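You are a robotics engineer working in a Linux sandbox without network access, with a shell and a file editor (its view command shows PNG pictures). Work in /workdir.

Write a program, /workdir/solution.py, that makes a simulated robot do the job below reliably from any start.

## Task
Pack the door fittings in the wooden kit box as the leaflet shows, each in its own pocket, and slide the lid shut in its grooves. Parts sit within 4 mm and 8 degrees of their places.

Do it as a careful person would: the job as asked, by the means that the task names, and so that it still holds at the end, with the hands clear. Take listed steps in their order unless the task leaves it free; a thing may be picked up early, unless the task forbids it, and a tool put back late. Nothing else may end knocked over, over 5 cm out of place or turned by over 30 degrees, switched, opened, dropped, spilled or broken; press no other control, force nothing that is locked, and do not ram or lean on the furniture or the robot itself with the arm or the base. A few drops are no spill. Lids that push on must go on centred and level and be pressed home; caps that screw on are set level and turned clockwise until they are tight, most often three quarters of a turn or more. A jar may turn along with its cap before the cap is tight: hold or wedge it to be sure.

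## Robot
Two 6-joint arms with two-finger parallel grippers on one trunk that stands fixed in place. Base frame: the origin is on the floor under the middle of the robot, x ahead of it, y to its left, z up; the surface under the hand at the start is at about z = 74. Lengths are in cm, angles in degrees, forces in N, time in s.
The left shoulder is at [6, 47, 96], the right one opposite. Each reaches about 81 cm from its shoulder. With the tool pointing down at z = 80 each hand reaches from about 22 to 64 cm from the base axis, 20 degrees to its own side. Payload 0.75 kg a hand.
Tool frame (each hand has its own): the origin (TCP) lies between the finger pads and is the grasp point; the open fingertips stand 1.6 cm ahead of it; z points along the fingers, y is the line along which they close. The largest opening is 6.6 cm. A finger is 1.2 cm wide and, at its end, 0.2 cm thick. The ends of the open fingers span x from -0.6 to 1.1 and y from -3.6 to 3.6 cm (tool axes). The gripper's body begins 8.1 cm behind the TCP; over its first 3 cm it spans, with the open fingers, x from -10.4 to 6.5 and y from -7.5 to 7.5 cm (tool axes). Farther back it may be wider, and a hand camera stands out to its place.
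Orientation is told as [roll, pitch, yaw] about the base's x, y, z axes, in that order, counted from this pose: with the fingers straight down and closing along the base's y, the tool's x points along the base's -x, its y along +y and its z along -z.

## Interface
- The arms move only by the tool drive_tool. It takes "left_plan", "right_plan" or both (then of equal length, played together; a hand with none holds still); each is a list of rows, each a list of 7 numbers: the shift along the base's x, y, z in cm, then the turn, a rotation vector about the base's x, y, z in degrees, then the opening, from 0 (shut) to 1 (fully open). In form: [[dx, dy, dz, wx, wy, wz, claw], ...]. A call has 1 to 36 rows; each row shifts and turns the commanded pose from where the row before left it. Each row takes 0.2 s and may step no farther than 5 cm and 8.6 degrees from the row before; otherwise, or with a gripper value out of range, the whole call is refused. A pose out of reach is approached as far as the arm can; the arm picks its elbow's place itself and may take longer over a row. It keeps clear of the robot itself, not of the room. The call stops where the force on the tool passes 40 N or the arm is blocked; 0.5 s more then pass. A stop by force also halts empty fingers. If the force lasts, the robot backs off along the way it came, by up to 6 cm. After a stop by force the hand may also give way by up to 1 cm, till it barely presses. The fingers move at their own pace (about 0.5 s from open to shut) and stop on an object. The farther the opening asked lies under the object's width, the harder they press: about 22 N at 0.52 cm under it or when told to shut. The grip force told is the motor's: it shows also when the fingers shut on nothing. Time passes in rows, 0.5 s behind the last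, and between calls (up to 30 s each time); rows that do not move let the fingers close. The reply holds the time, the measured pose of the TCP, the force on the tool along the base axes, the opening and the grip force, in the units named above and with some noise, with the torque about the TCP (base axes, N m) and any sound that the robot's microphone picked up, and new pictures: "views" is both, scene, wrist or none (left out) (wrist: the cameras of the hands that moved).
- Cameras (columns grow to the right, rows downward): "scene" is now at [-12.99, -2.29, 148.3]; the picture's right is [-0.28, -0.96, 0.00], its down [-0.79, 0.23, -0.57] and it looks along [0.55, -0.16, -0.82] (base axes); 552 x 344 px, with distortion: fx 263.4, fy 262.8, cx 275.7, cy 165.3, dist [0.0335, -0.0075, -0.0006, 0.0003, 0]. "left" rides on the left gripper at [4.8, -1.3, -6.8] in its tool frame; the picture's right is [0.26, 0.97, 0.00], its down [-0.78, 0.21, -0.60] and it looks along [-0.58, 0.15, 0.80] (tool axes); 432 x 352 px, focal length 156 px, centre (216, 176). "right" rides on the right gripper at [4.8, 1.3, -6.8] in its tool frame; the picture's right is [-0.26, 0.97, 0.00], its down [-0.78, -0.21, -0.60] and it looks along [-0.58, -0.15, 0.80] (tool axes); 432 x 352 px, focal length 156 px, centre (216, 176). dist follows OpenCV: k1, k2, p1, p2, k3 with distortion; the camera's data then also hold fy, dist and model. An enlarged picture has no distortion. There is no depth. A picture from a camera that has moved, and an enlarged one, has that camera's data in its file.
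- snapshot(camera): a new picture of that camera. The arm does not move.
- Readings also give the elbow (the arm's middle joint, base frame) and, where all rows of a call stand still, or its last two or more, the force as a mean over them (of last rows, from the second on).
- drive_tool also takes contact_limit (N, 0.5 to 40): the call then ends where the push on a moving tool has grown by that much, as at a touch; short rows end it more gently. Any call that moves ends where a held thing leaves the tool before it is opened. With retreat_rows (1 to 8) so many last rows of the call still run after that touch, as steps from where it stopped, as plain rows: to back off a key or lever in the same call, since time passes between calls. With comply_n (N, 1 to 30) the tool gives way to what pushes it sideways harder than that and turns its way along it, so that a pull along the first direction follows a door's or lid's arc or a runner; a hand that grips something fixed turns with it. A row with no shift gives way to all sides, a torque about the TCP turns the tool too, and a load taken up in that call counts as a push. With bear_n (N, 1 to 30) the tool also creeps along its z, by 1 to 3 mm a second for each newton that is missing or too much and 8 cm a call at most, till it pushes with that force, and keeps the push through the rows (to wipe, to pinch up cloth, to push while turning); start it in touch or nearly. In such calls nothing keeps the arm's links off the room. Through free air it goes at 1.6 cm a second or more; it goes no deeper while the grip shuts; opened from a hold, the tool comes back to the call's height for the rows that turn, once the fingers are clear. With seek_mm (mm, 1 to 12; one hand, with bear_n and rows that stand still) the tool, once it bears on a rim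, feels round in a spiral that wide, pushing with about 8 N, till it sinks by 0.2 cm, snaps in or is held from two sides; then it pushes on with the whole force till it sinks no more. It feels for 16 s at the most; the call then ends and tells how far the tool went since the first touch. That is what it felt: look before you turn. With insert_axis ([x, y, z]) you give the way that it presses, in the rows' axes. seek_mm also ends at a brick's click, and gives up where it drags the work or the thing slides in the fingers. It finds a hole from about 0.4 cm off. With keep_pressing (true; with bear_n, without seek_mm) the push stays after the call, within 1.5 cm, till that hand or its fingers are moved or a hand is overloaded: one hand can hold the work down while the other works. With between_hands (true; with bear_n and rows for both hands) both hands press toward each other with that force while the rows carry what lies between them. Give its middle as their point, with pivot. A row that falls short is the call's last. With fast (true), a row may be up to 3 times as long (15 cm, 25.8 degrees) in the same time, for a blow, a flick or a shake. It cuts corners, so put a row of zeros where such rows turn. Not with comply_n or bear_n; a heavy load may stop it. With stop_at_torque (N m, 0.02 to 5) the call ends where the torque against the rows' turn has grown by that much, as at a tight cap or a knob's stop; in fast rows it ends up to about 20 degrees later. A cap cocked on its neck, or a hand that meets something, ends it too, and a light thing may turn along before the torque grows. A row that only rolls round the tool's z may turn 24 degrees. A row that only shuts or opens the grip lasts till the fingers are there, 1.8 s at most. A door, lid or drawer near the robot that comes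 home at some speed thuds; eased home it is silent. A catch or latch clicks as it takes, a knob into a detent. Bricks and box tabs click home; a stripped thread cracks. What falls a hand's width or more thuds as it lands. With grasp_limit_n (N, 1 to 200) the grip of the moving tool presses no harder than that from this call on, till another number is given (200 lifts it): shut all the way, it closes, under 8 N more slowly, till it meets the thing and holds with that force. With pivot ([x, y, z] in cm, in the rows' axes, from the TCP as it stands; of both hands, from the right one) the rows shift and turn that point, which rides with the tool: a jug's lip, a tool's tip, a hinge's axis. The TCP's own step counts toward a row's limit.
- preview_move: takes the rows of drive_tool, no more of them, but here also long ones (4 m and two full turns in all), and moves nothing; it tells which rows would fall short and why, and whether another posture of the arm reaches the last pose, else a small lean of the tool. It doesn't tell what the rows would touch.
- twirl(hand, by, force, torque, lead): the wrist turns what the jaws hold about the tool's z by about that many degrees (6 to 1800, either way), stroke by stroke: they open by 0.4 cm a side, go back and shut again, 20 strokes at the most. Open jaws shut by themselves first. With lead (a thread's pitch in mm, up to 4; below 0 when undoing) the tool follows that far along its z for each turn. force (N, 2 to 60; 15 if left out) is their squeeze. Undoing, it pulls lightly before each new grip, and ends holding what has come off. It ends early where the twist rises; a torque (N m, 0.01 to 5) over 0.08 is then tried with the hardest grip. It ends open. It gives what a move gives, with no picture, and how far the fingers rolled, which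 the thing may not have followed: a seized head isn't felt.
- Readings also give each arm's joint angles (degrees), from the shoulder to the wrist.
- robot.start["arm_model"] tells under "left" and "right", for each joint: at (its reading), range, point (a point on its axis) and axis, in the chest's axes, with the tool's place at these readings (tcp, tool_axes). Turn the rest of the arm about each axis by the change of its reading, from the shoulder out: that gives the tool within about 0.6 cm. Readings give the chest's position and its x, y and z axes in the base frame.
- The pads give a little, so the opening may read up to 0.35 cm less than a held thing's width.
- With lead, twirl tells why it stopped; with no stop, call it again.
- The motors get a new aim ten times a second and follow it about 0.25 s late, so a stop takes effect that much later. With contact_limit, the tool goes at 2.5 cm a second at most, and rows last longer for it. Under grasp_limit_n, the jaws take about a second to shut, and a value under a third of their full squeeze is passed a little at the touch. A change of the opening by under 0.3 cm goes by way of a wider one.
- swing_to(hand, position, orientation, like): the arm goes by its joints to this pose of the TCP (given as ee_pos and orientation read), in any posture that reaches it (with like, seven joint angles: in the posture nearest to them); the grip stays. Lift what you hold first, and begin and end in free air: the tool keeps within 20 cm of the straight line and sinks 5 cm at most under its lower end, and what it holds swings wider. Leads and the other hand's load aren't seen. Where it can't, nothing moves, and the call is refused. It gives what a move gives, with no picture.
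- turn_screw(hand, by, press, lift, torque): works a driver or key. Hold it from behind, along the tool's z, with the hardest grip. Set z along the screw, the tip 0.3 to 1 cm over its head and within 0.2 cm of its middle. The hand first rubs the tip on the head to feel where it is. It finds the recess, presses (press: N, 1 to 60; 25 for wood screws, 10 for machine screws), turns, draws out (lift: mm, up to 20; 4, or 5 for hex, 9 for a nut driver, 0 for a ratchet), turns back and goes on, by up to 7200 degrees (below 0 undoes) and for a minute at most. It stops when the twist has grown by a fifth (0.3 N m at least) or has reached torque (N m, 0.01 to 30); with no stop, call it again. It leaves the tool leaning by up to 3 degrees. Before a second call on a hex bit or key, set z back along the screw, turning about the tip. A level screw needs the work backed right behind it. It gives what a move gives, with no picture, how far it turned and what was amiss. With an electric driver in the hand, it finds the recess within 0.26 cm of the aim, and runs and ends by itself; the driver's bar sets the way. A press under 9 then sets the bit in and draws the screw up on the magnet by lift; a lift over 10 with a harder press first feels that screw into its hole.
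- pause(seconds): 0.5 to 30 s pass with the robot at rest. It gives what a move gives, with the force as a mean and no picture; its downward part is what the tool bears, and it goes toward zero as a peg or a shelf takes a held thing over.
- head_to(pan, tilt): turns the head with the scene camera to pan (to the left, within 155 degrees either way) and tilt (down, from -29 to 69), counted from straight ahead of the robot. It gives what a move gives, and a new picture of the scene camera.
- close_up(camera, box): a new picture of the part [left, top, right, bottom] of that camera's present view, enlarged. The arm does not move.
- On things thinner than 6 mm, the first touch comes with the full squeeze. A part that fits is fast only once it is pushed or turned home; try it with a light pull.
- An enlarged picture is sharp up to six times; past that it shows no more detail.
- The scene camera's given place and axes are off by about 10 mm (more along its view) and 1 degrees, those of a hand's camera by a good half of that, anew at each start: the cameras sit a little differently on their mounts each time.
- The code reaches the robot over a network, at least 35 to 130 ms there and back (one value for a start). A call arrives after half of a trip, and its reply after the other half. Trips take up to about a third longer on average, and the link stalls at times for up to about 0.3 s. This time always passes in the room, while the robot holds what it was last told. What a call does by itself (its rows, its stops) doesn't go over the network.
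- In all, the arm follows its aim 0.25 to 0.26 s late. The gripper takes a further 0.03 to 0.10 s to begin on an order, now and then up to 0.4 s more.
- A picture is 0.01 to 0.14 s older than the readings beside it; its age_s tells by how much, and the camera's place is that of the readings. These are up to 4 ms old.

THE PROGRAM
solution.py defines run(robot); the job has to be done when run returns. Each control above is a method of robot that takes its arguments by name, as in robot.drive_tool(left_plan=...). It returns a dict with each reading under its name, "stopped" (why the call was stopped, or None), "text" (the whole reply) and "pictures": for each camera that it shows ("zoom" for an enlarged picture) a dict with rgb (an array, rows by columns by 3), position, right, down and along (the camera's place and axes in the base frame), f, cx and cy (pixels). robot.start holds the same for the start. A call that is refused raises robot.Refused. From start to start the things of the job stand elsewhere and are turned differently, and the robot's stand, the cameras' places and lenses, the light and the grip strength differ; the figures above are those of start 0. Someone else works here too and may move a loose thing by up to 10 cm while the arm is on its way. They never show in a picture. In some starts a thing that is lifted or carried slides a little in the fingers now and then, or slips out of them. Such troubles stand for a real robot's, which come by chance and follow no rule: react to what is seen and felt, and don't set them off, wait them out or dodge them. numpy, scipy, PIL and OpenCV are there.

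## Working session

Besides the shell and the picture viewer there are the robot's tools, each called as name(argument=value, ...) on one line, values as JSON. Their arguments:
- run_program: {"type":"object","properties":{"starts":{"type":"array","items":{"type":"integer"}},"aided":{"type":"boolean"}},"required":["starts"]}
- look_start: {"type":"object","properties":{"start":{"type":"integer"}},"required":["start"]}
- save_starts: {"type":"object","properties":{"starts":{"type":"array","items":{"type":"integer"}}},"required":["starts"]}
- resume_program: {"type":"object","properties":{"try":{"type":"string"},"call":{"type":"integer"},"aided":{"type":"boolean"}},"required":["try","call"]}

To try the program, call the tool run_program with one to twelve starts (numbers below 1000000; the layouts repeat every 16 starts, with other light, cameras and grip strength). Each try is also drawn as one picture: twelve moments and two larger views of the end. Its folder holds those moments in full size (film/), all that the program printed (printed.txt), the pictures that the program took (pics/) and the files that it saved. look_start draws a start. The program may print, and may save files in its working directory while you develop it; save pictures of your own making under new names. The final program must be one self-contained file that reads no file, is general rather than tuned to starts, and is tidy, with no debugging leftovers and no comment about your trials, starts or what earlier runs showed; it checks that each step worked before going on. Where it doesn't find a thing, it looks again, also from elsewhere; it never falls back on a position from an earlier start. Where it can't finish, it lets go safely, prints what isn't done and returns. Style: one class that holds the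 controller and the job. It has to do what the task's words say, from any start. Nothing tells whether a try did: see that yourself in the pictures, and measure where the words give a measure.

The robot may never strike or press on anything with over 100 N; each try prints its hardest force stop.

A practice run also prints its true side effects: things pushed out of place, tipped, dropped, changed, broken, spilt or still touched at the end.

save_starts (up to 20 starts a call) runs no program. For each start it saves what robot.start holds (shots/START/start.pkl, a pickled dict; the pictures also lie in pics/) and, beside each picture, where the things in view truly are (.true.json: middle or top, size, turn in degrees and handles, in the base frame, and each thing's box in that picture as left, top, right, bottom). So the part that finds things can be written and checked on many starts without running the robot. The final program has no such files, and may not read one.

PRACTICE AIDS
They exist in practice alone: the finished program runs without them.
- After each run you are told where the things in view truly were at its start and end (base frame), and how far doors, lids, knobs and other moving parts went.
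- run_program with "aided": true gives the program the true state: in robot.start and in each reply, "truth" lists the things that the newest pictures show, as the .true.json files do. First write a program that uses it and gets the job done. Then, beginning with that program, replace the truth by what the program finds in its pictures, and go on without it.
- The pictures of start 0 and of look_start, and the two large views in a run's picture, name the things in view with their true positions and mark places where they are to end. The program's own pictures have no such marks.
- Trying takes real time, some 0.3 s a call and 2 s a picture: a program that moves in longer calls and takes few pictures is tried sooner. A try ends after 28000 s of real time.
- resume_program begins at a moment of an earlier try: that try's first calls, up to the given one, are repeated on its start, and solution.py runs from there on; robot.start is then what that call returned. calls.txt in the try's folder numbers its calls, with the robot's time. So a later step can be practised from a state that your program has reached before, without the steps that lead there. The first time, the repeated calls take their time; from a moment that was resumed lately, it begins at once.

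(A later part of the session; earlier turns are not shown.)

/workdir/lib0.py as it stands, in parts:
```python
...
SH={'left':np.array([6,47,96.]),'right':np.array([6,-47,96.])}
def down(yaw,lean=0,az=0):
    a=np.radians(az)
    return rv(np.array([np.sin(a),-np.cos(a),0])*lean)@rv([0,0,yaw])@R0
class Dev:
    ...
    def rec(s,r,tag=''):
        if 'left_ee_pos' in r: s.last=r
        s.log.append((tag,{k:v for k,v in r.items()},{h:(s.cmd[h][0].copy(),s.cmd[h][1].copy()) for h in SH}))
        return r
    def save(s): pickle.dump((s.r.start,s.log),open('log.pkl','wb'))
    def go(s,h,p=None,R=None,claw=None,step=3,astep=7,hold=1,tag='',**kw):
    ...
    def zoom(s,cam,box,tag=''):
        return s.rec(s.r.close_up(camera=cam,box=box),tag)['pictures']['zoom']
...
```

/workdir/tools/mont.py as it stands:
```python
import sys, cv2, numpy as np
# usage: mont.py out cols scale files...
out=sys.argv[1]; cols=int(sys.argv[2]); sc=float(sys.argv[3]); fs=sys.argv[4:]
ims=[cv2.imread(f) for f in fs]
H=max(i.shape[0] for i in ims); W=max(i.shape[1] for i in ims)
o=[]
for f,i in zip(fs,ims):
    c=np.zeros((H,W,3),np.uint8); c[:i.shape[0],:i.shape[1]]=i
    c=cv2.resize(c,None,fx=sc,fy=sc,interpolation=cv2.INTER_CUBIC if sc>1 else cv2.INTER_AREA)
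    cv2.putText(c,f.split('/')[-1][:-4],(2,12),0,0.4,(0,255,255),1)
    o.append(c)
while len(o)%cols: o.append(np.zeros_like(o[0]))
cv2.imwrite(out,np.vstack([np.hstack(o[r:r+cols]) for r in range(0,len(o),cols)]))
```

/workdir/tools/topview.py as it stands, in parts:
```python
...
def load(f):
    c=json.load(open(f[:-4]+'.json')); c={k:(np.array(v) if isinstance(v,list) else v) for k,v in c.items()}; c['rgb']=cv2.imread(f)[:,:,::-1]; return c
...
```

run_program(starts=[0], aided=true)

```text
start 0: the program ran to its end; ended at 53 s after 20 calls; force stops 0; side effects: none; picture: runs/005_start0/film.png
truly, at the start (base frame, cm): wooden kit box middle [59.1, -4.6, 77.4], turned -87.0 degrees; sliding lid middle [36.0, -5.3, 75.2], turned -91.0 degrees; wall spacer middle [29.4, 29.0, 75.9], turned -141.0 degrees; wall spacer middle [34.7, 28.0, 75.9], turned -63.0 degrees; wall spacer middle [28.2, 12.9, 75.9], turned 19.0 degrees; wall spacer middle [40.1, 25.1, 75.9], turned -42.0 degrees; coach screw middle [54.6, 25.0, 75.2], turned 173.0 degrees; coach screw middle [43.0, 16.6, 74.6], turned 124.0 degrees; coach screw middle [57.6, 32.1, 74.6], turned -91.0 degrees; coach screw middle [60.5, 13.4, 74.6], turned 89.0 degrees; track stop middle [40.0, -32.8, 75.8], turned -47.0 degrees; track stop middle [32.8, -35.4, 75.8], turned -106.0 degrees; anti-jump disc middle [56.2, -25.3, 74.9], turned 16.0 degrees; anti-jump disc middle [58.2, -35.0, 74.9], turned -40.0 degrees; floor guide middle [70.1, -43.5, 75.7], turned -75.0 degrees; wax pot middle [66.6, -24.4, 76.3], turned 95.0 degrees
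truly, at the end (base frame, cm): wooden kit box middle [37.1, -4.4, 77.4], turned -86.0 degrees; sliding lid middle [30.9, -81.0, 76.2], turned -89.0 degrees; wall spacer middle [29.4, 29.0, 75.9], turned -141.0 degrees; wall spacer middle [34.7, 28.0, 75.9], turned -63.0 degrees; wall spacer middle [28.2, 12.9, 75.9], turned 19.0 degrees; wall spacer middle [40.1, 25.1, 75.9], turned -42.0 degrees; coach screw middle [54.6, 25.0, 75.2], turned 173.0 degrees; coach screw middle [43.0, 16.6, 74.6], turned 124.0 degrees; coach screw middle [57.6, 32.1, 74.6], turned -91.0 degrees; coach screw middle [60.5, 13.4, 74.6], turned 89.0 degrees; track stop middle [40.0, -32.8, 75.8], turned -47.0 degrees; track stop middle [32.8, -35.4, 75.8], turned -106.0 degrees; anti-jump disc middle [56.2, -25.3, 74.9], turned 16.0 degrees; anti-jump disc middle [58.2, -35.0, 74.9], turned -40.0 degrees; floor guide middle [70.1, -43.5, 75.7], turned -75.0 degrees; screw rest middle [54.0, 21.8, 75.0], turned -99.0 degrees
 right t 7.8 cmd [36.  -5.3 86. ] err [-0.42 -0.61  0.15] [-0.7  1.6  0.3] F [-9.1, -11.3, 1.3] op 4.0 0.0
 right t 10.6 cmd [36.2 -5.1 77. ] err [-0.2  -0.3   0.41] [-0.1  1.3  0.3] F [-0.7, -0.6, 4.3] op 4.0 0.0
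closed right t 12.2 cmd [36.2 -5.1 77. ] err [-0.22 -0.3   0.4 ] [0.  1.4 0.1] F [-0.2, 0.6, 6.2] op 1.56 22.3
 right t 15.1 cmd [36.  -5.3 86. ] err [-0.6  -0.9  -2.25] [-2.3  3.   0.3] F [-0.6, -0.4, -8.7] op 1.56 22.1
 right t 22.1 cmd [ 31. -81.  85.] err [-0.06  0.18  0.11] [1.1 1.4 0.1] F [-7.2, 10.1, -1.2] op 1.56 21.8
STOP stopped in row 13 (right hand): the force on the tool changed by as much as was asked; the commanded pose now lies on the row's line, as far along as the tool got
 right t 27.7 cmd [ 31.  -81.   76.3] err [-0.07 -0.17  2.12] [0.7 1.3 0.1] F [-1.1, 2.6, -0.9] op 1.56 21.9
 right t 30.9 cmd [ 30.93 -81.17  90.42] err [-0.12  0.05 -1.18] [1.2 0.9 0. ] F [-0.8, 0.2, -6.9] op 3.24 0.1
 right t 39.6 cmd [50.4 -6.  87. ] err [ 0.09 -0.66 -0.1 ] [-1.6  0.2  0.1] F [-19.4, -17.2, -1.6] op 3.24 0.1
 right t 42.2 cmd [50.5 -6.  78.9] err [ 0.17 -0.53  0.31] [-1.5 -0.2 -0. ] F [3.6, 3.5, 3.7] op 3.24 0.0
closed right t 43.9 cmd [50.5 -6.  78.9] err [ 0.07 -0.51  0.25] [-1.5  0.  -0.5] F [-1.4, -1.5, 6.4] op 0.9 21.6
 right t 49.3 cmd [27.5 -6.  78.9] err [ 0.75 -0.58  0.11] [-1.7 -0.5 -0.6] F [10.0, 10.6, 2.0] op 0.88 22.3
[{'name': 'wooden kit box', 'centre': [37.1, -4.4, 77.4], 'size': [30.0, 18.8, 6.9], 'yaw': -86.0, 'tilt': 0, 'foot_top_z': [74.0, 80.9]}]
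 right t 53.4 cmd [27.5 -6.  90.9] err [-0.02 -0.84 -1.43] [-3.3  0.7  0.3] F [0.0, -1.1, -7.2] op 3.28 0.1
```

```bash
cd /workdir; head -12 runs/005_start0/printed.txt | cut -c1-150; ls runs/005_start0/pics/*.png | xargs -n1 basename | tr '\n' ' '; python3 tools/mont.py /tmp/a.png 4 0.8 $(ls runs/005_start0/pics/*.png | tail -n +5)
```

```text
 right t 7.8 cmd [36.  -5.3 86. ] err [-0.42 -0.61  0.15] [-0.7  1.6  0.3] F [-9.1, -11.3, 1.3] op 4.0 0.0
 right t 10.6 cmd [36.2 -5.1 77. ] err [-0.2  -0.3   0.41] [-0.1  1.3  0.3] F [-0.7, -0.6, 4.3] op 4.0 0.0
closed right t 12.2 cmd [36.2 -5.1 77. ] err [-0.22 -0.3   0.4 ] [0.  1.4 0.1] F [-0.2, 0.6, 6.2] op 1.56 22.3
 right t 15.1 cmd [36.  -5.3 86. ] err [-0.6  -0.9  -2.25] [-2.3  3.   0.3] F [-0.6, -0.4, -8.7] op 1.56 22.1
 right t 22.1 cmd [ 31. -81.  85.] err [-0.06  0.18  0.11] [1.1 1.4 0.1] F [-7.2, 10.1, -1.2] op 1.56 21.8
STOP stopped in row 13 (right hand): the force on the tool changed by as much as was asked; the commanded pose now lies on the row's line, as far alon
 right t 27.7 cmd [ 31.  -81.   76.3] err [-0.07 -0.17  2.12] [0.7 1.3 0.1] F [-1.1, 2.6, -0.9] op 1.56 21.9
 right t 30.9 cmd [ 30.93 -81.17  90.42] err [-0.12  0.05 -1.18] [1.2 0.9 0. ] F [-0.8, 0.2, -6.9] op 3.24 0.1
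 right t 39.6 cmd [50.4 -6.  87. ] err [ 0.09 -0.66 -0.1 ] [-1.6  0.2  0.1] F [-19.4, -17.2, -1.6] op 3.24 0.1
 right t 42.2 cmd [50.5 -6.  78.9] err [ 0.17 -0.53  0.31] [-1.5 -0.2 -0. ] F [3.6, 3.5, 3.7] op 3.24 0.0
closed right t 43.9 cmd [50.5 -6.  78.9] err [ 0.07 -0.51  0.25] [-1.5  0.  -0.5] F [-1.4, -1.5, 6.4] op 0.9 21.6
 right t 49.3 cmd [27.5 -6.  78.9] err [ 0.75 -0.58  0.11] [-1.7 -0.5 -0.6] F [10.0, 10.6, 2.0] op 0.88 22.3
000_left.png 000_right.png 000_scene.png 002_scene.png 004_right.png 004_scene.png 005_right.png 006_right.png 006_scene.png 008_right.png 010_scene.png 014_right.png 014_scene.png 015_scene.png 017_right.png 017_scene.png 018_right.png 018_scene.png 020_right.png 020_scene.png 022_right.png 022_scene.png 
```

View /tmp/a.png

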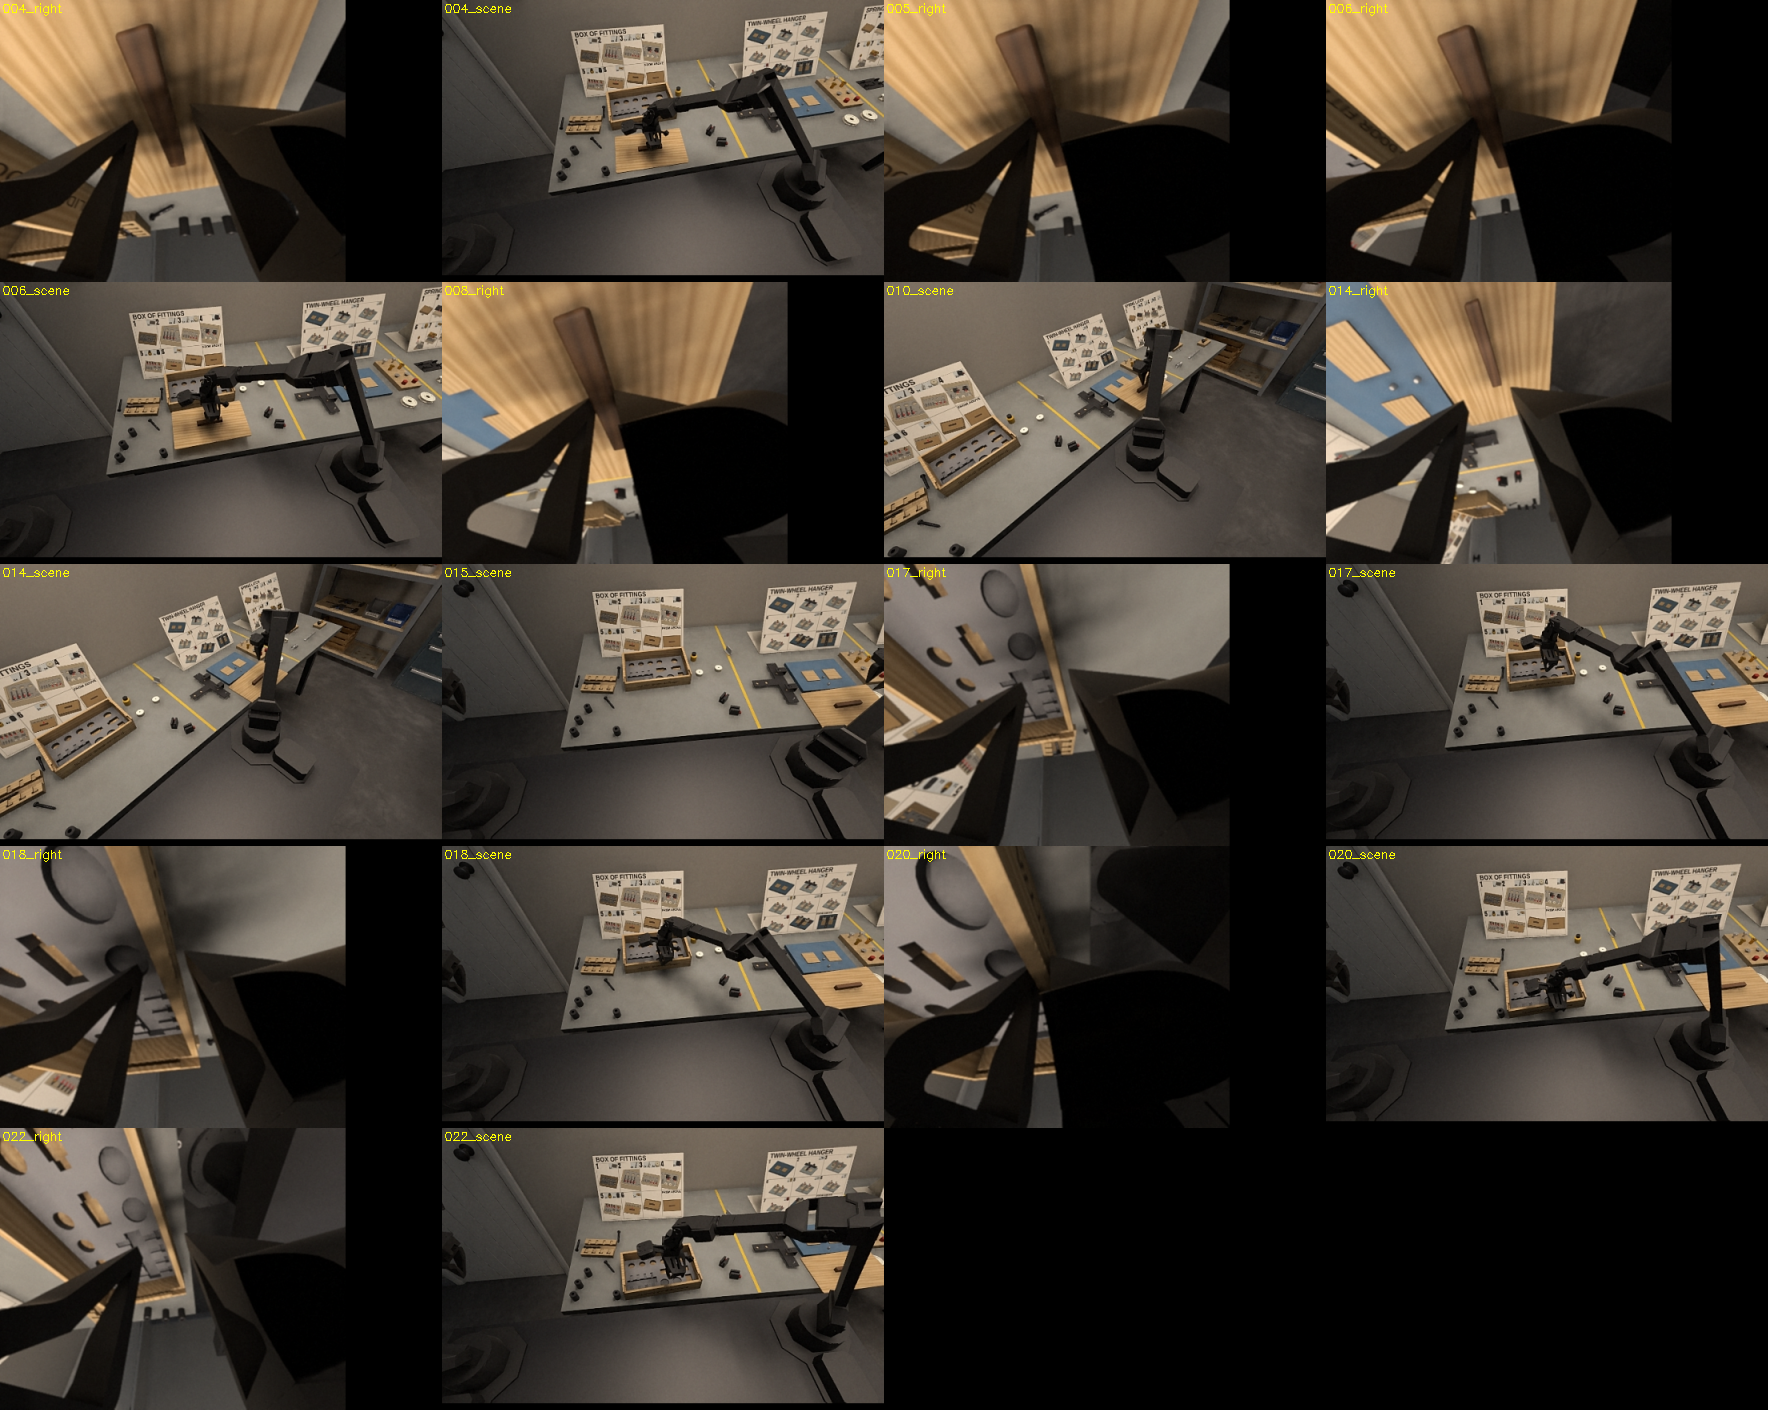

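```bash
cd /workdir
cat > solution.py <<'EOF'
import sys; sys.path.insert(0,'/workdir')
from lib0 import *
def run(robot):
    d=Dev(robot)
    rng=np.random.default_rng(1)
    for h,sg in (('right',-1),('left',1)):
        d.go(h,claw=1,p=d.cmd[h][0]+[0,0,4])
        for i in range(22):
            p=np.array([37+rng.uniform(-6,6),-4.4+sg*rng.uniform(0,13),rng.uniform(84,93)])
            v=p[:2]-SH[h][:2]; az=np.degrees(np.arctan2(v[1],v[0])); D=np.linalg.norm(v)
            lean=max(np.degrees(np.arcsin(np.clip((D-56)/20,-1,1))),rng.uniform(-10,15))
            yaw=az+rng.uniform(-150,150) if i%2 else az+rng.uniform(-60,60)
            R=down(yaw,lean,az)
            Rm=down(az,lean,az)
            d.go(h,d.cmd[h][0]*[1,1,0]+[0,0,93])
            d.go(h,[p[0],p[1],93],Rm,step=4,astep=8)
            d.go(h,p,R,step=4,astep=8,hold=2,views='wrist',tag=h)
            if i%3==0: d.zoom(h,[108,30,324,206],tag=h+'zoom')
            d.go(h,[p[0],p[1],93],Rm,step=4,astep=8)
        d.go(h,[22,sg*45,105],down(0))
    r=d.rec(robot.head_to(pan=-5,tilt=55)); p=r['pictures']['scene']
    def proj(p,P):
        d=np.array(P)-p['position']
        return p['cx']+p['f']*d@p['right']/(d@p['along']), p['cy']+p['f']*d@p['down']/(d@p['along'])
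    for P,w in [((37,-4.4,77),62),((37,4,77),40),((37,-13,77),40)]:
        u,v=proj(p,P); d.zoom('scene',[int(u-w),int(v-w*.62),int(u+w),int(v+w*.62)],tag='scenezoom')
    print(d.last['truth'])
    d.save()
EOF
```

```text
(no output)
```

resume_program(try="005_start0", call=20, aided=true)

```text
start 0: the program ran to its end; ended at 385 s after 200 calls; force stops 0; side effects: none; picture: runs/006_start0/film.png
truly, at the start (base frame, cm): wooden kit box middle [59.1, -4.6, 77.4], turned -87.0 degrees; sliding lid middle [36.0, -5.3, 75.2], turned -91.0 degrees; wall spacer middle [29.4, 29.0, 75.9], turned -141.0 degrees; wall spacer middle [34.7, 28.0, 75.9], turned -63.0 degrees; wall spacer middle [28.2, 12.9, 75.9], turned 19.0 degrees; wall spacer middle [40.1, 25.1, 75.9], turned -42.0 degrees; coach screw middle [54.6, 25.0, 75.2], turned 173.0 degrees; coach screw middle [43.0, 16.6, 74.6], turned 124.0 degrees; coach screw middle [57.6, 32.1, 74.6], turned -91.0 degrees; coach screw middle [60.5, 13.4, 74.6], turned 89.0 degrees; track stop middle [40.0, -32.8, 75.8], turned -47.0 degrees; track stop middle [32.8, -35.4, 75.8], turned -106.0 degrees; anti-jump disc middle [56.2, -25.3, 74.9], turned 16.0 degrees; anti-jump disc middle [58.2, -35.0, 74.9], turned -40.0 degrees; floor guide middle [70.1, -43.5, 75.7], turned -75.0 degrees; wax pot middle [66.6, -24.4, 76.3], turned 95.0 degrees
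truly, at the end (base frame, cm): wooden kit box middle [37.1, -4.4, 77.4], turned -86.0 degrees; sliding lid middle [30.9, -81.0, 76.2], turned -89.0 degrees; wall spacer middle [29.4, 29.0, 75.9], turned -141.0 degrees; wall spacer middle [34.7, 28.0, 75.9], turned -63.0 degrees; wall spacer middle [28.2, 12.9, 75.9], turned 19.0 degrees; wall spacer middle [40.1, 25.1, 75.9], turned -42.0 degrees; coach screw middle [54.6, 25.0, 75.2], turned 173.0 degrees; coach screw middle [43.0, 16.6, 74.6], turned 124.0 degrees; coach screw middle [57.6, 32.1, 74.6], turned -91.0 degrees; coach screw middle [60.5, 13.4, 74.6], turned 89.0 degrees; track stop middle [40.0, -32.8, 75.8], turned -47.0 degrees; track stop middle [32.8, -35.4, 75.8], turned -106.0 degrees; anti-jump disc middle [56.2, -25.3, 74.9], turned 16.0 degrees; anti-jump disc middle [58.2, -35.0, 74.9], turned -40.0 degrees; floor guide middle [70.1, -43.5, 75.7], turned -75.0 degrees; wax pot middle [66.6, -24.4, 76.3], turned 95.0 degrees
[{'name': 'wooden kit box', 'centre': [37.1, -4.4, 77.4], 'size': [30.0, 18.8, 6.9], 'yaw': -86.0, 'tilt': 0, 'foot_top_z': [74.0, 80.9]}, {'name': 'sliding lid', 'centre': [30.9, -81.0, 76.2], 'size': [28.9, 17.8, 2.4], 'yaw': -89.0, 'tilt': 4, 'foot_top_z': [74.0, 78.4]}, {'name': 'wall spacer', 'centre': [29.4, 29.0, 75.9], 'size': [2.6, 2.6, 3.8], 'yaw': -141.0, 'tilt': 0, 'foot_top_z': [74.0, 77.8]}, {'name': 'wall spacer', 'centre': [34.7, 28.0, 75.9], 'size': [2.6, 2.6, 3.8], 'yaw': -63.0, 'tilt': 0, 'foot_top_z': [74.0, 77.8]}, {'name': 'wall spacer', 'centre': [28.2, 12.9, 75.9], 'size': [2.6, 2.6, 3.8], 'yaw': 19.0, 'tilt': 0, 'foot_top_z': [74.0, 77.8]}, {'name': 'wall spacer', 'centre': [40.1, 25.1, 75.9], 'size': [2.6, 2.6, 3.8], 'yaw': -42.0, 'tilt': 0, 'foot_top_z':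 [74.0, 77.8]}, {'name': 'coach screw', 'centre': [54.6, 25.0, 75.2], 'size': [1.7, 7.6, 1.4], 'yaw': 173.0, 'tilt': 60, 'foot_top_z': [73.9, 76.4]}, {'name': 'coach screw', 'centre': [43.0, 16.6, 74.6], 'size': [1.7, 7.6, 1.4], 'yaw': 124.0, 'tilt': 2, 'foot_top_z': [73.7, 75.5]}, {'name': 'coach screw', 'centre': [57.6, 32.1, 74.6], 'size': [1.7, 7.6, 1.4], 'yaw': -91.0, 'tilt': 2, 'foot_top_z': [73.7, 75.5]}, {'name': 'coach screw', 'centre': [60.5, 13.4, 74.6], 'size': [1.7, 7.6, 1.4], 'yaw': 89.0, 'tilt': 2, 'foot_top_z': [73.7, 75.5]}, {'name': 'track stop', 'centre': [40.0, -32.8, 75.8], 'size': [4.6, 2.4, 3.6], 'yaw': -47.0, 'tilt': 0, 'foot_top_z': [74.0, 77.6]}, {'name': 'track stop', 'centre': [32.8, -35.4, 75.8], 'size': [4.6, 2.4, 3.6], 'yaw': -106.0, 'tilt': 0, 'foot_top_z': [74.0, 77.6]}, {'name': 'anti-jump disc', 'centre': [56.2, -25.3, 74.9], 'size': [3.4, 3.4, 1.8], 'yaw': 16.0, 'tilt': 0, 'foot_top_z': [74.0, 75.8]}, {'name': 'anti-jump disc', 'centre': [58.2, -35.0, 74.9], 'size': [3.4, 3.4, 1.8], 'yaw': -40.0, 'tilt': 0, 'foot_top_z': [74.0, 75.8]}, {'name': 'floor guide', 'centre': [70.1, -43.5, 75.7], 'size': [2.4, 4.4, 3.4], 'yaw': -75.0, 'tilt': 0, 'foot_top_z': [74.0, 77.4]}, {'name': 'wax pot', 'centre': [66.6, -24.4, 76.3], 'size': [3.1, 3.1, 4.6], 'yaw': 95.0, 'tilt': 0, 'foot_top_z': [74.0, 78.6]}]
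```

```bash
cd /workdir; ls runs; R=$(ls -d runs/006*); python3 tools/mont.py /tmp/a.png 4 1 $(ls $R/pics/*zoom.png | head -16)
```

```text
002_start0
003_start0
003_start1
003_start2
003_start3
003_start4
003_start5
003_start6
003_start7
004_start0
005_start0
006_start0
```

View /tmp/a.png

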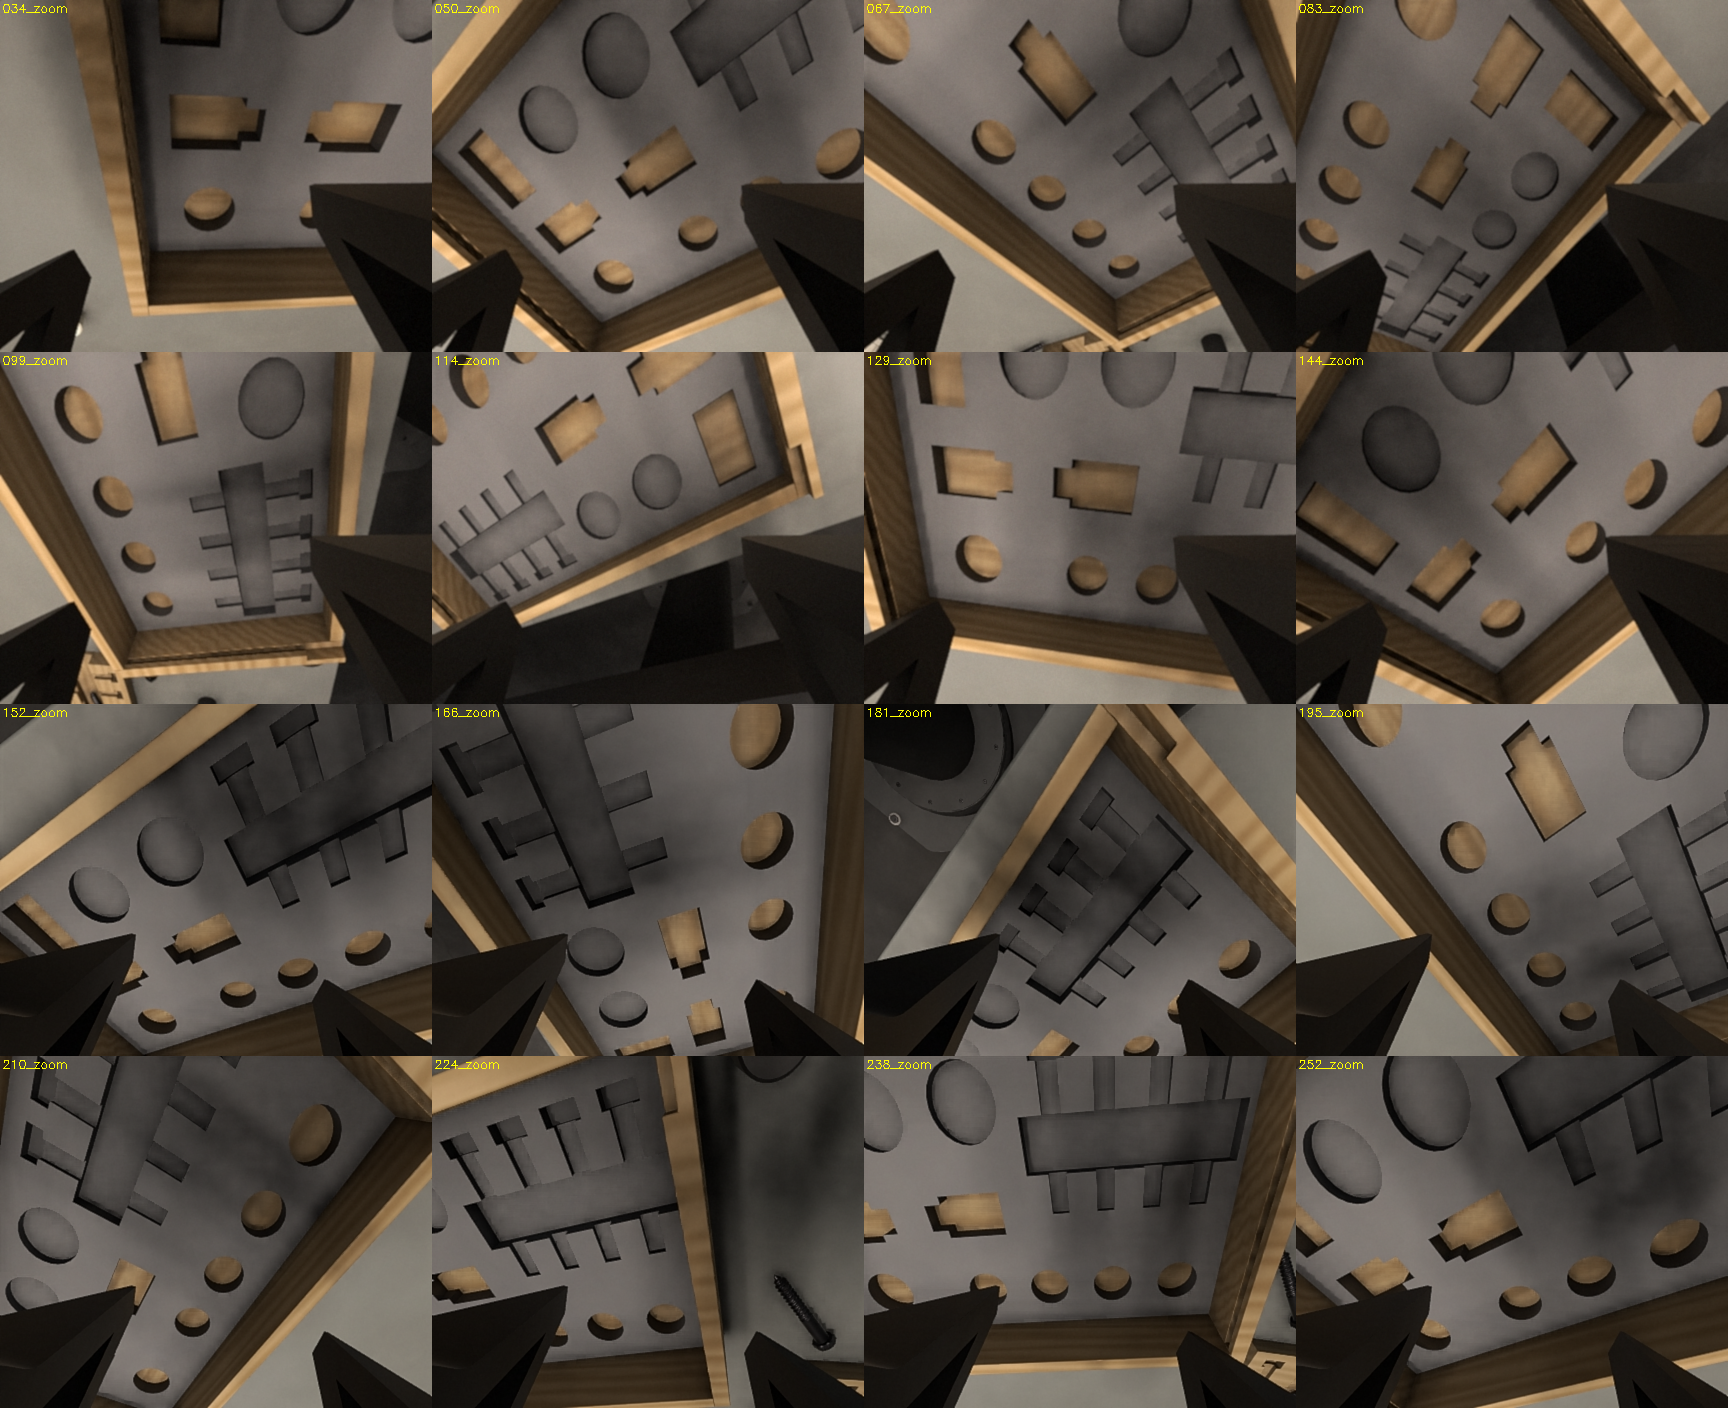

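```bash
cd /workdir; R=runs/006_start0; python3 tools/mont.py /tmp/b.png 2 1.6 $(ls $R/pics/*zoom.png | tail -2)
```

```text
(no output)
```

View /tmp/b.png

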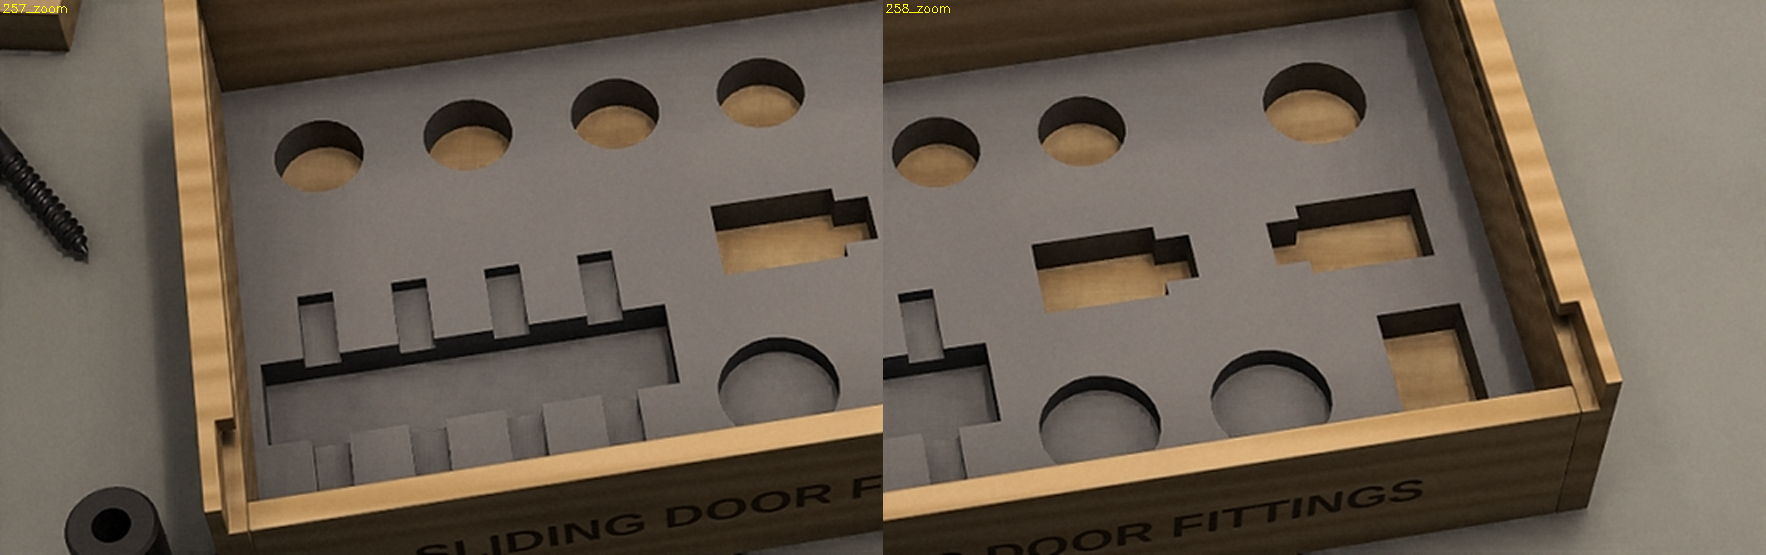

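```bash
mkdir -p /workdir/src; cd /workdir; cat > tools/pnp0.py <<'EOF'
import sys; sys.path.insert(0,'/workdir'); sys.path.insert(0,'/workdir/tools')
from topview import *
from lib0 import *
c=load('/workdir/runs/006_start0/pics/256_zoom.png')
cv2.imwrite('/tmp/a.png',cv2.resize(c['rgb'][:,:,::-1],None,fx=3,fy=3,interpolation=cv2.INTER_CUBIC))
EOF
python3 tools/pnp0.py
```

```text
(no output)
```

View /tmp/a.png

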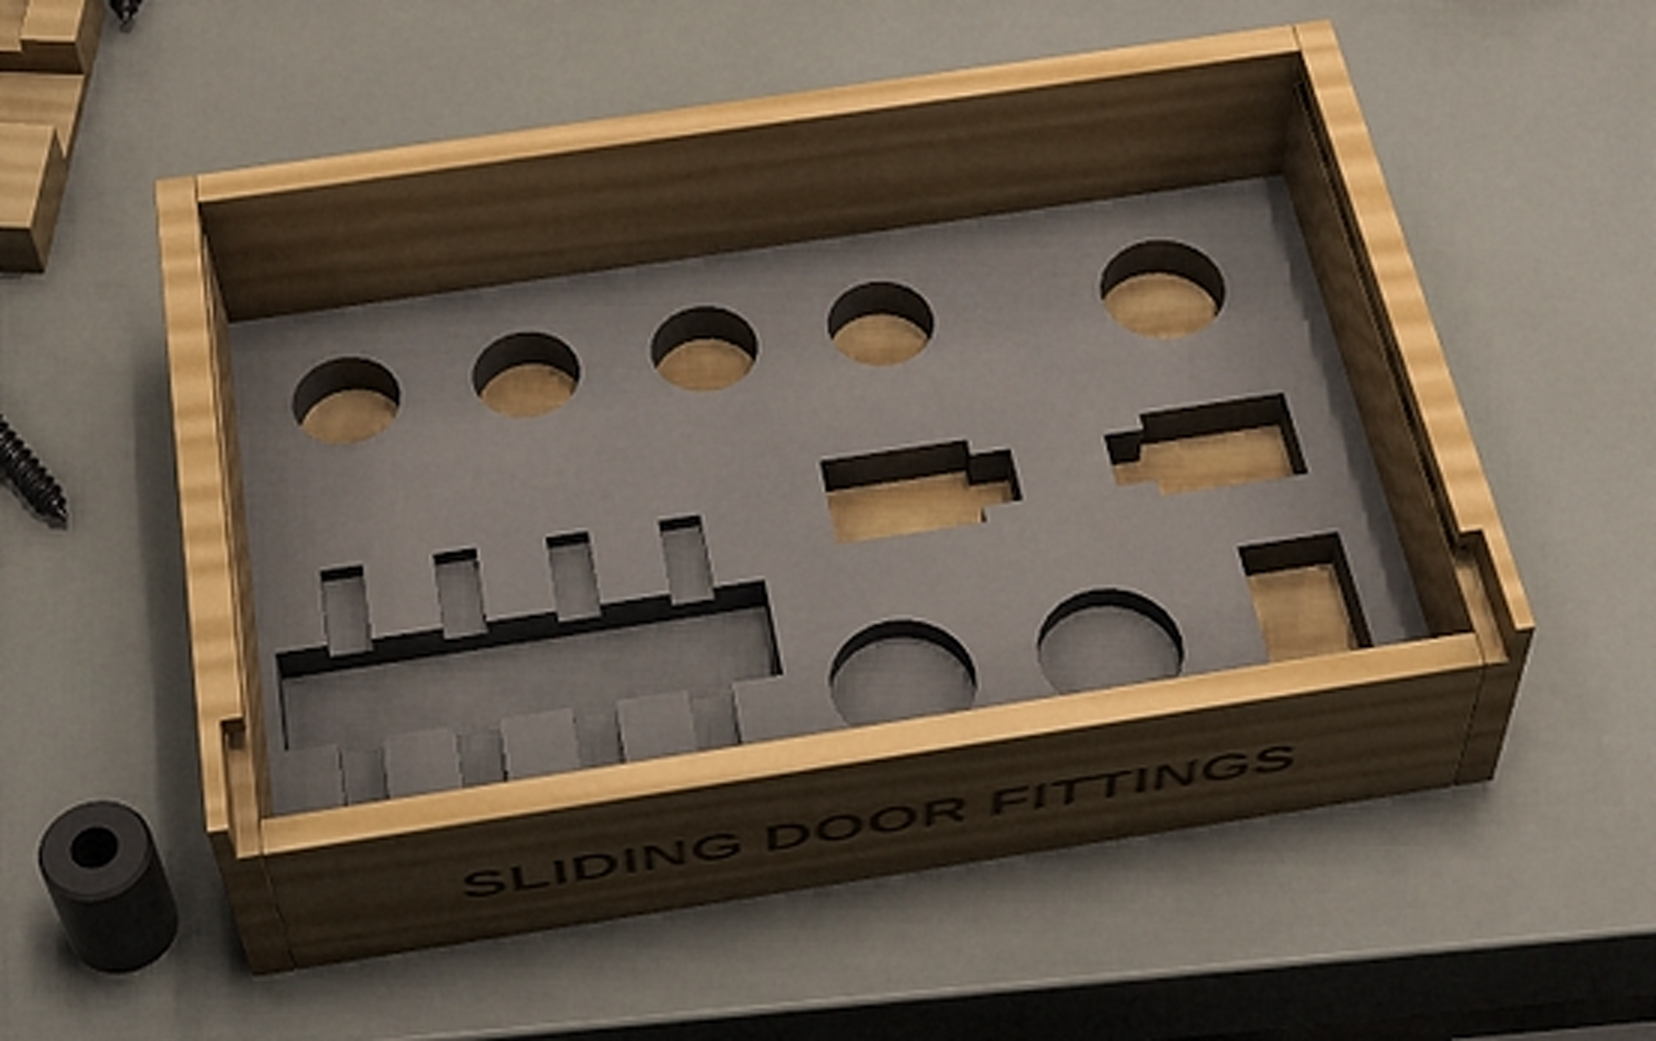

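```bash
cd /workdir; cat > tools/pnp0.py <<'EOF'
import sys; sys.path.insert(0,'/workdir'); sys.path.insert(0,'/workdir/tools')
from topview import *
from lib0 import *
np.set_printoptions(suppress=True,precision=2,linewidth=160)
c=load('/workdir/runs/006_start0/pics/256_zoom.png')
X=np.array([[-15,9.4,6.9],[15,9.4,6.9],[15,-9.4,6.9],[-15,-9.4,6.9],[-15,-9.4,0],[15,-9.4,0]],float)
U=np.array([[156,181],[1330,20],[1533,627],[208,832],[252,975],[1492,779]],float)/3
K=np.array([[c['f'],0,c['cx']],[0,c['f'],c['cy']],[0,0,1]])
ok,r,t=cv2.solvePnP(X,U,K,None,flags=cv2.SOLVEPNP_SQPNP); r,t=cv2.solvePnPRefineLM(X,U,K,None,r,t)
R=cv2.Rodrigues(r)[0]; C=(-R.T@t).ravel()
print(cv2.projectPoints(X,r,t,K,None)[0].reshape(-1,2)-U)
def bp(u,ax,val):
    d=R.T@np.linalg.inv(K)@np.array([u[0]/3,u[1]/3,1]); return C+d*(val-C[ax])/d[ax]
print('inner top',bp((201,204),2,6.9),bp((1300,52),2,6.9))
print('notch',bp((219,720),2,6.9),bp((243,718),2,6.9),bp((1456,533),2,6.9),bp((1481,530),2,6.9),bp((1515,629),2,6.9),bp((228,829),2,6.9))
print('front',bp((240,858),1,-9.4),bp((1505,660),1,-9.4),bp((265,854),1,-9.4),bp((1482,663),1,-9.4))
a=bp((229,323),1,8.5); b=bp((1284,175),1,8.5); print('foam',a,b)
z=(a[2]+b[2])/2
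for n,us in dict(sp=[(293,400),(401,400),(472,375),(580,375),(650,348),(758,348),(827,323),(935,323)],wax=[(1101,290),(1225,288)],
  st1=[(821,461),(966,440),(969,454),(1011,449),(1022,500),(986,521),(835,543)],st2=[(1283,393),(1140,415),(1142,429),(1104,435),(1116,484),(1161,495),(1307,473)],
  g=[(1239,548),(1338,533)],d=[(831,680),(977,680),(1038,648),(1183,645)],ch=[(276,654),(765,579),(783,675),(286,750)],sl=[(320,570),(362,565),(433,553),(475,547),(546,536),(588,531),(658,520),(700,515)]).items():
    print(n,[bp(u,2,z)[:2].round(2).tolist() for u in us])
p=bp((821,461),2,z); print('floor',bp((824,488),1,p[1]))
p=bp((765,579),2,z); print('chan',bp((764,604),1,p[1]))
p=bp((658,520),2,z); print('slot',bp((660,531),1,p[1]))
p=bp((1110,588),2,z); print('disc',bp((1110,604),1,p[1]))
EOF
python3 tools/pnp0.py
```

```text
[[-0.09 -0.19]
 [-0.18 -0.2 ]
 [ 0.12 -0.08]
 [-0.39 -0.29]
 [ 0.79  0.29]
 [-0.26  0.49]]
inner top [-13.94   8.44   6.9 ] [13.99  8.45  6.9 ]
notch [-14.54  -6.6    6.9 ] [-14.01  -6.64   6.9 ] [13.96 -6.6   6.9 ] [14.55 -6.62  6.9 ] [14.57 -9.38  6.9 ] [-14.54  -9.43   6.9 ]
front [-14.49  -9.4    5.53] [14.52 -9.4   5.62] [-13.93  -9.4    5.53] [13.98 -9.4   5.65]
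foam [-14.01   8.5    2.02] [14.04  8.5   1.99]
sp [[-12.58, 5.74], [-9.86, 5.25], [-7.99, 5.72], [-5.27, 5.23], [-3.38, 5.77], [-0.65, 5.27], [1.23, 5.75], [3.98, 5.26]]
wax [[8.43, 5.55], [11.61, 5.04]]
st1 [[0.36, 1.46], [4.07, 1.45], [4.06, 1.01], [5.13, 0.98], [5.1, -0.6], [4.09, -1.07], [0.29, -1.05]]
st2 [[12.29, 1.47], [8.56, 1.44], [8.51, 1.0], [7.53, 0.99], [7.51, -0.54], [8.54, -1.07], [12.28, -1.06]]
g [[10.09, -2.97], [12.6, -2.97]]
d [[-0.47, -4.97], [2.99, -5.59], [4.62, -4.96], [8.09, -5.5]]
ch [[-13.61, -1.85], [-1.58, -1.8], [-1.59, -4.62], [-13.58, -4.6]]
sl [[-12.34, 0.41], [-11.31, 0.37], [-9.55, 0.42], [-8.5, 0.41], [-6.73, 0.42], [-5.69, 0.39], [-3.93, 0.41], [-2.88, 0.37]]
floor [0.41 1.46 0.81]
chan [-1.64 -1.8   0.89]
slot [-3.91  0.41  1.51]
disc [ 6.74 -3.56  1.28]
```

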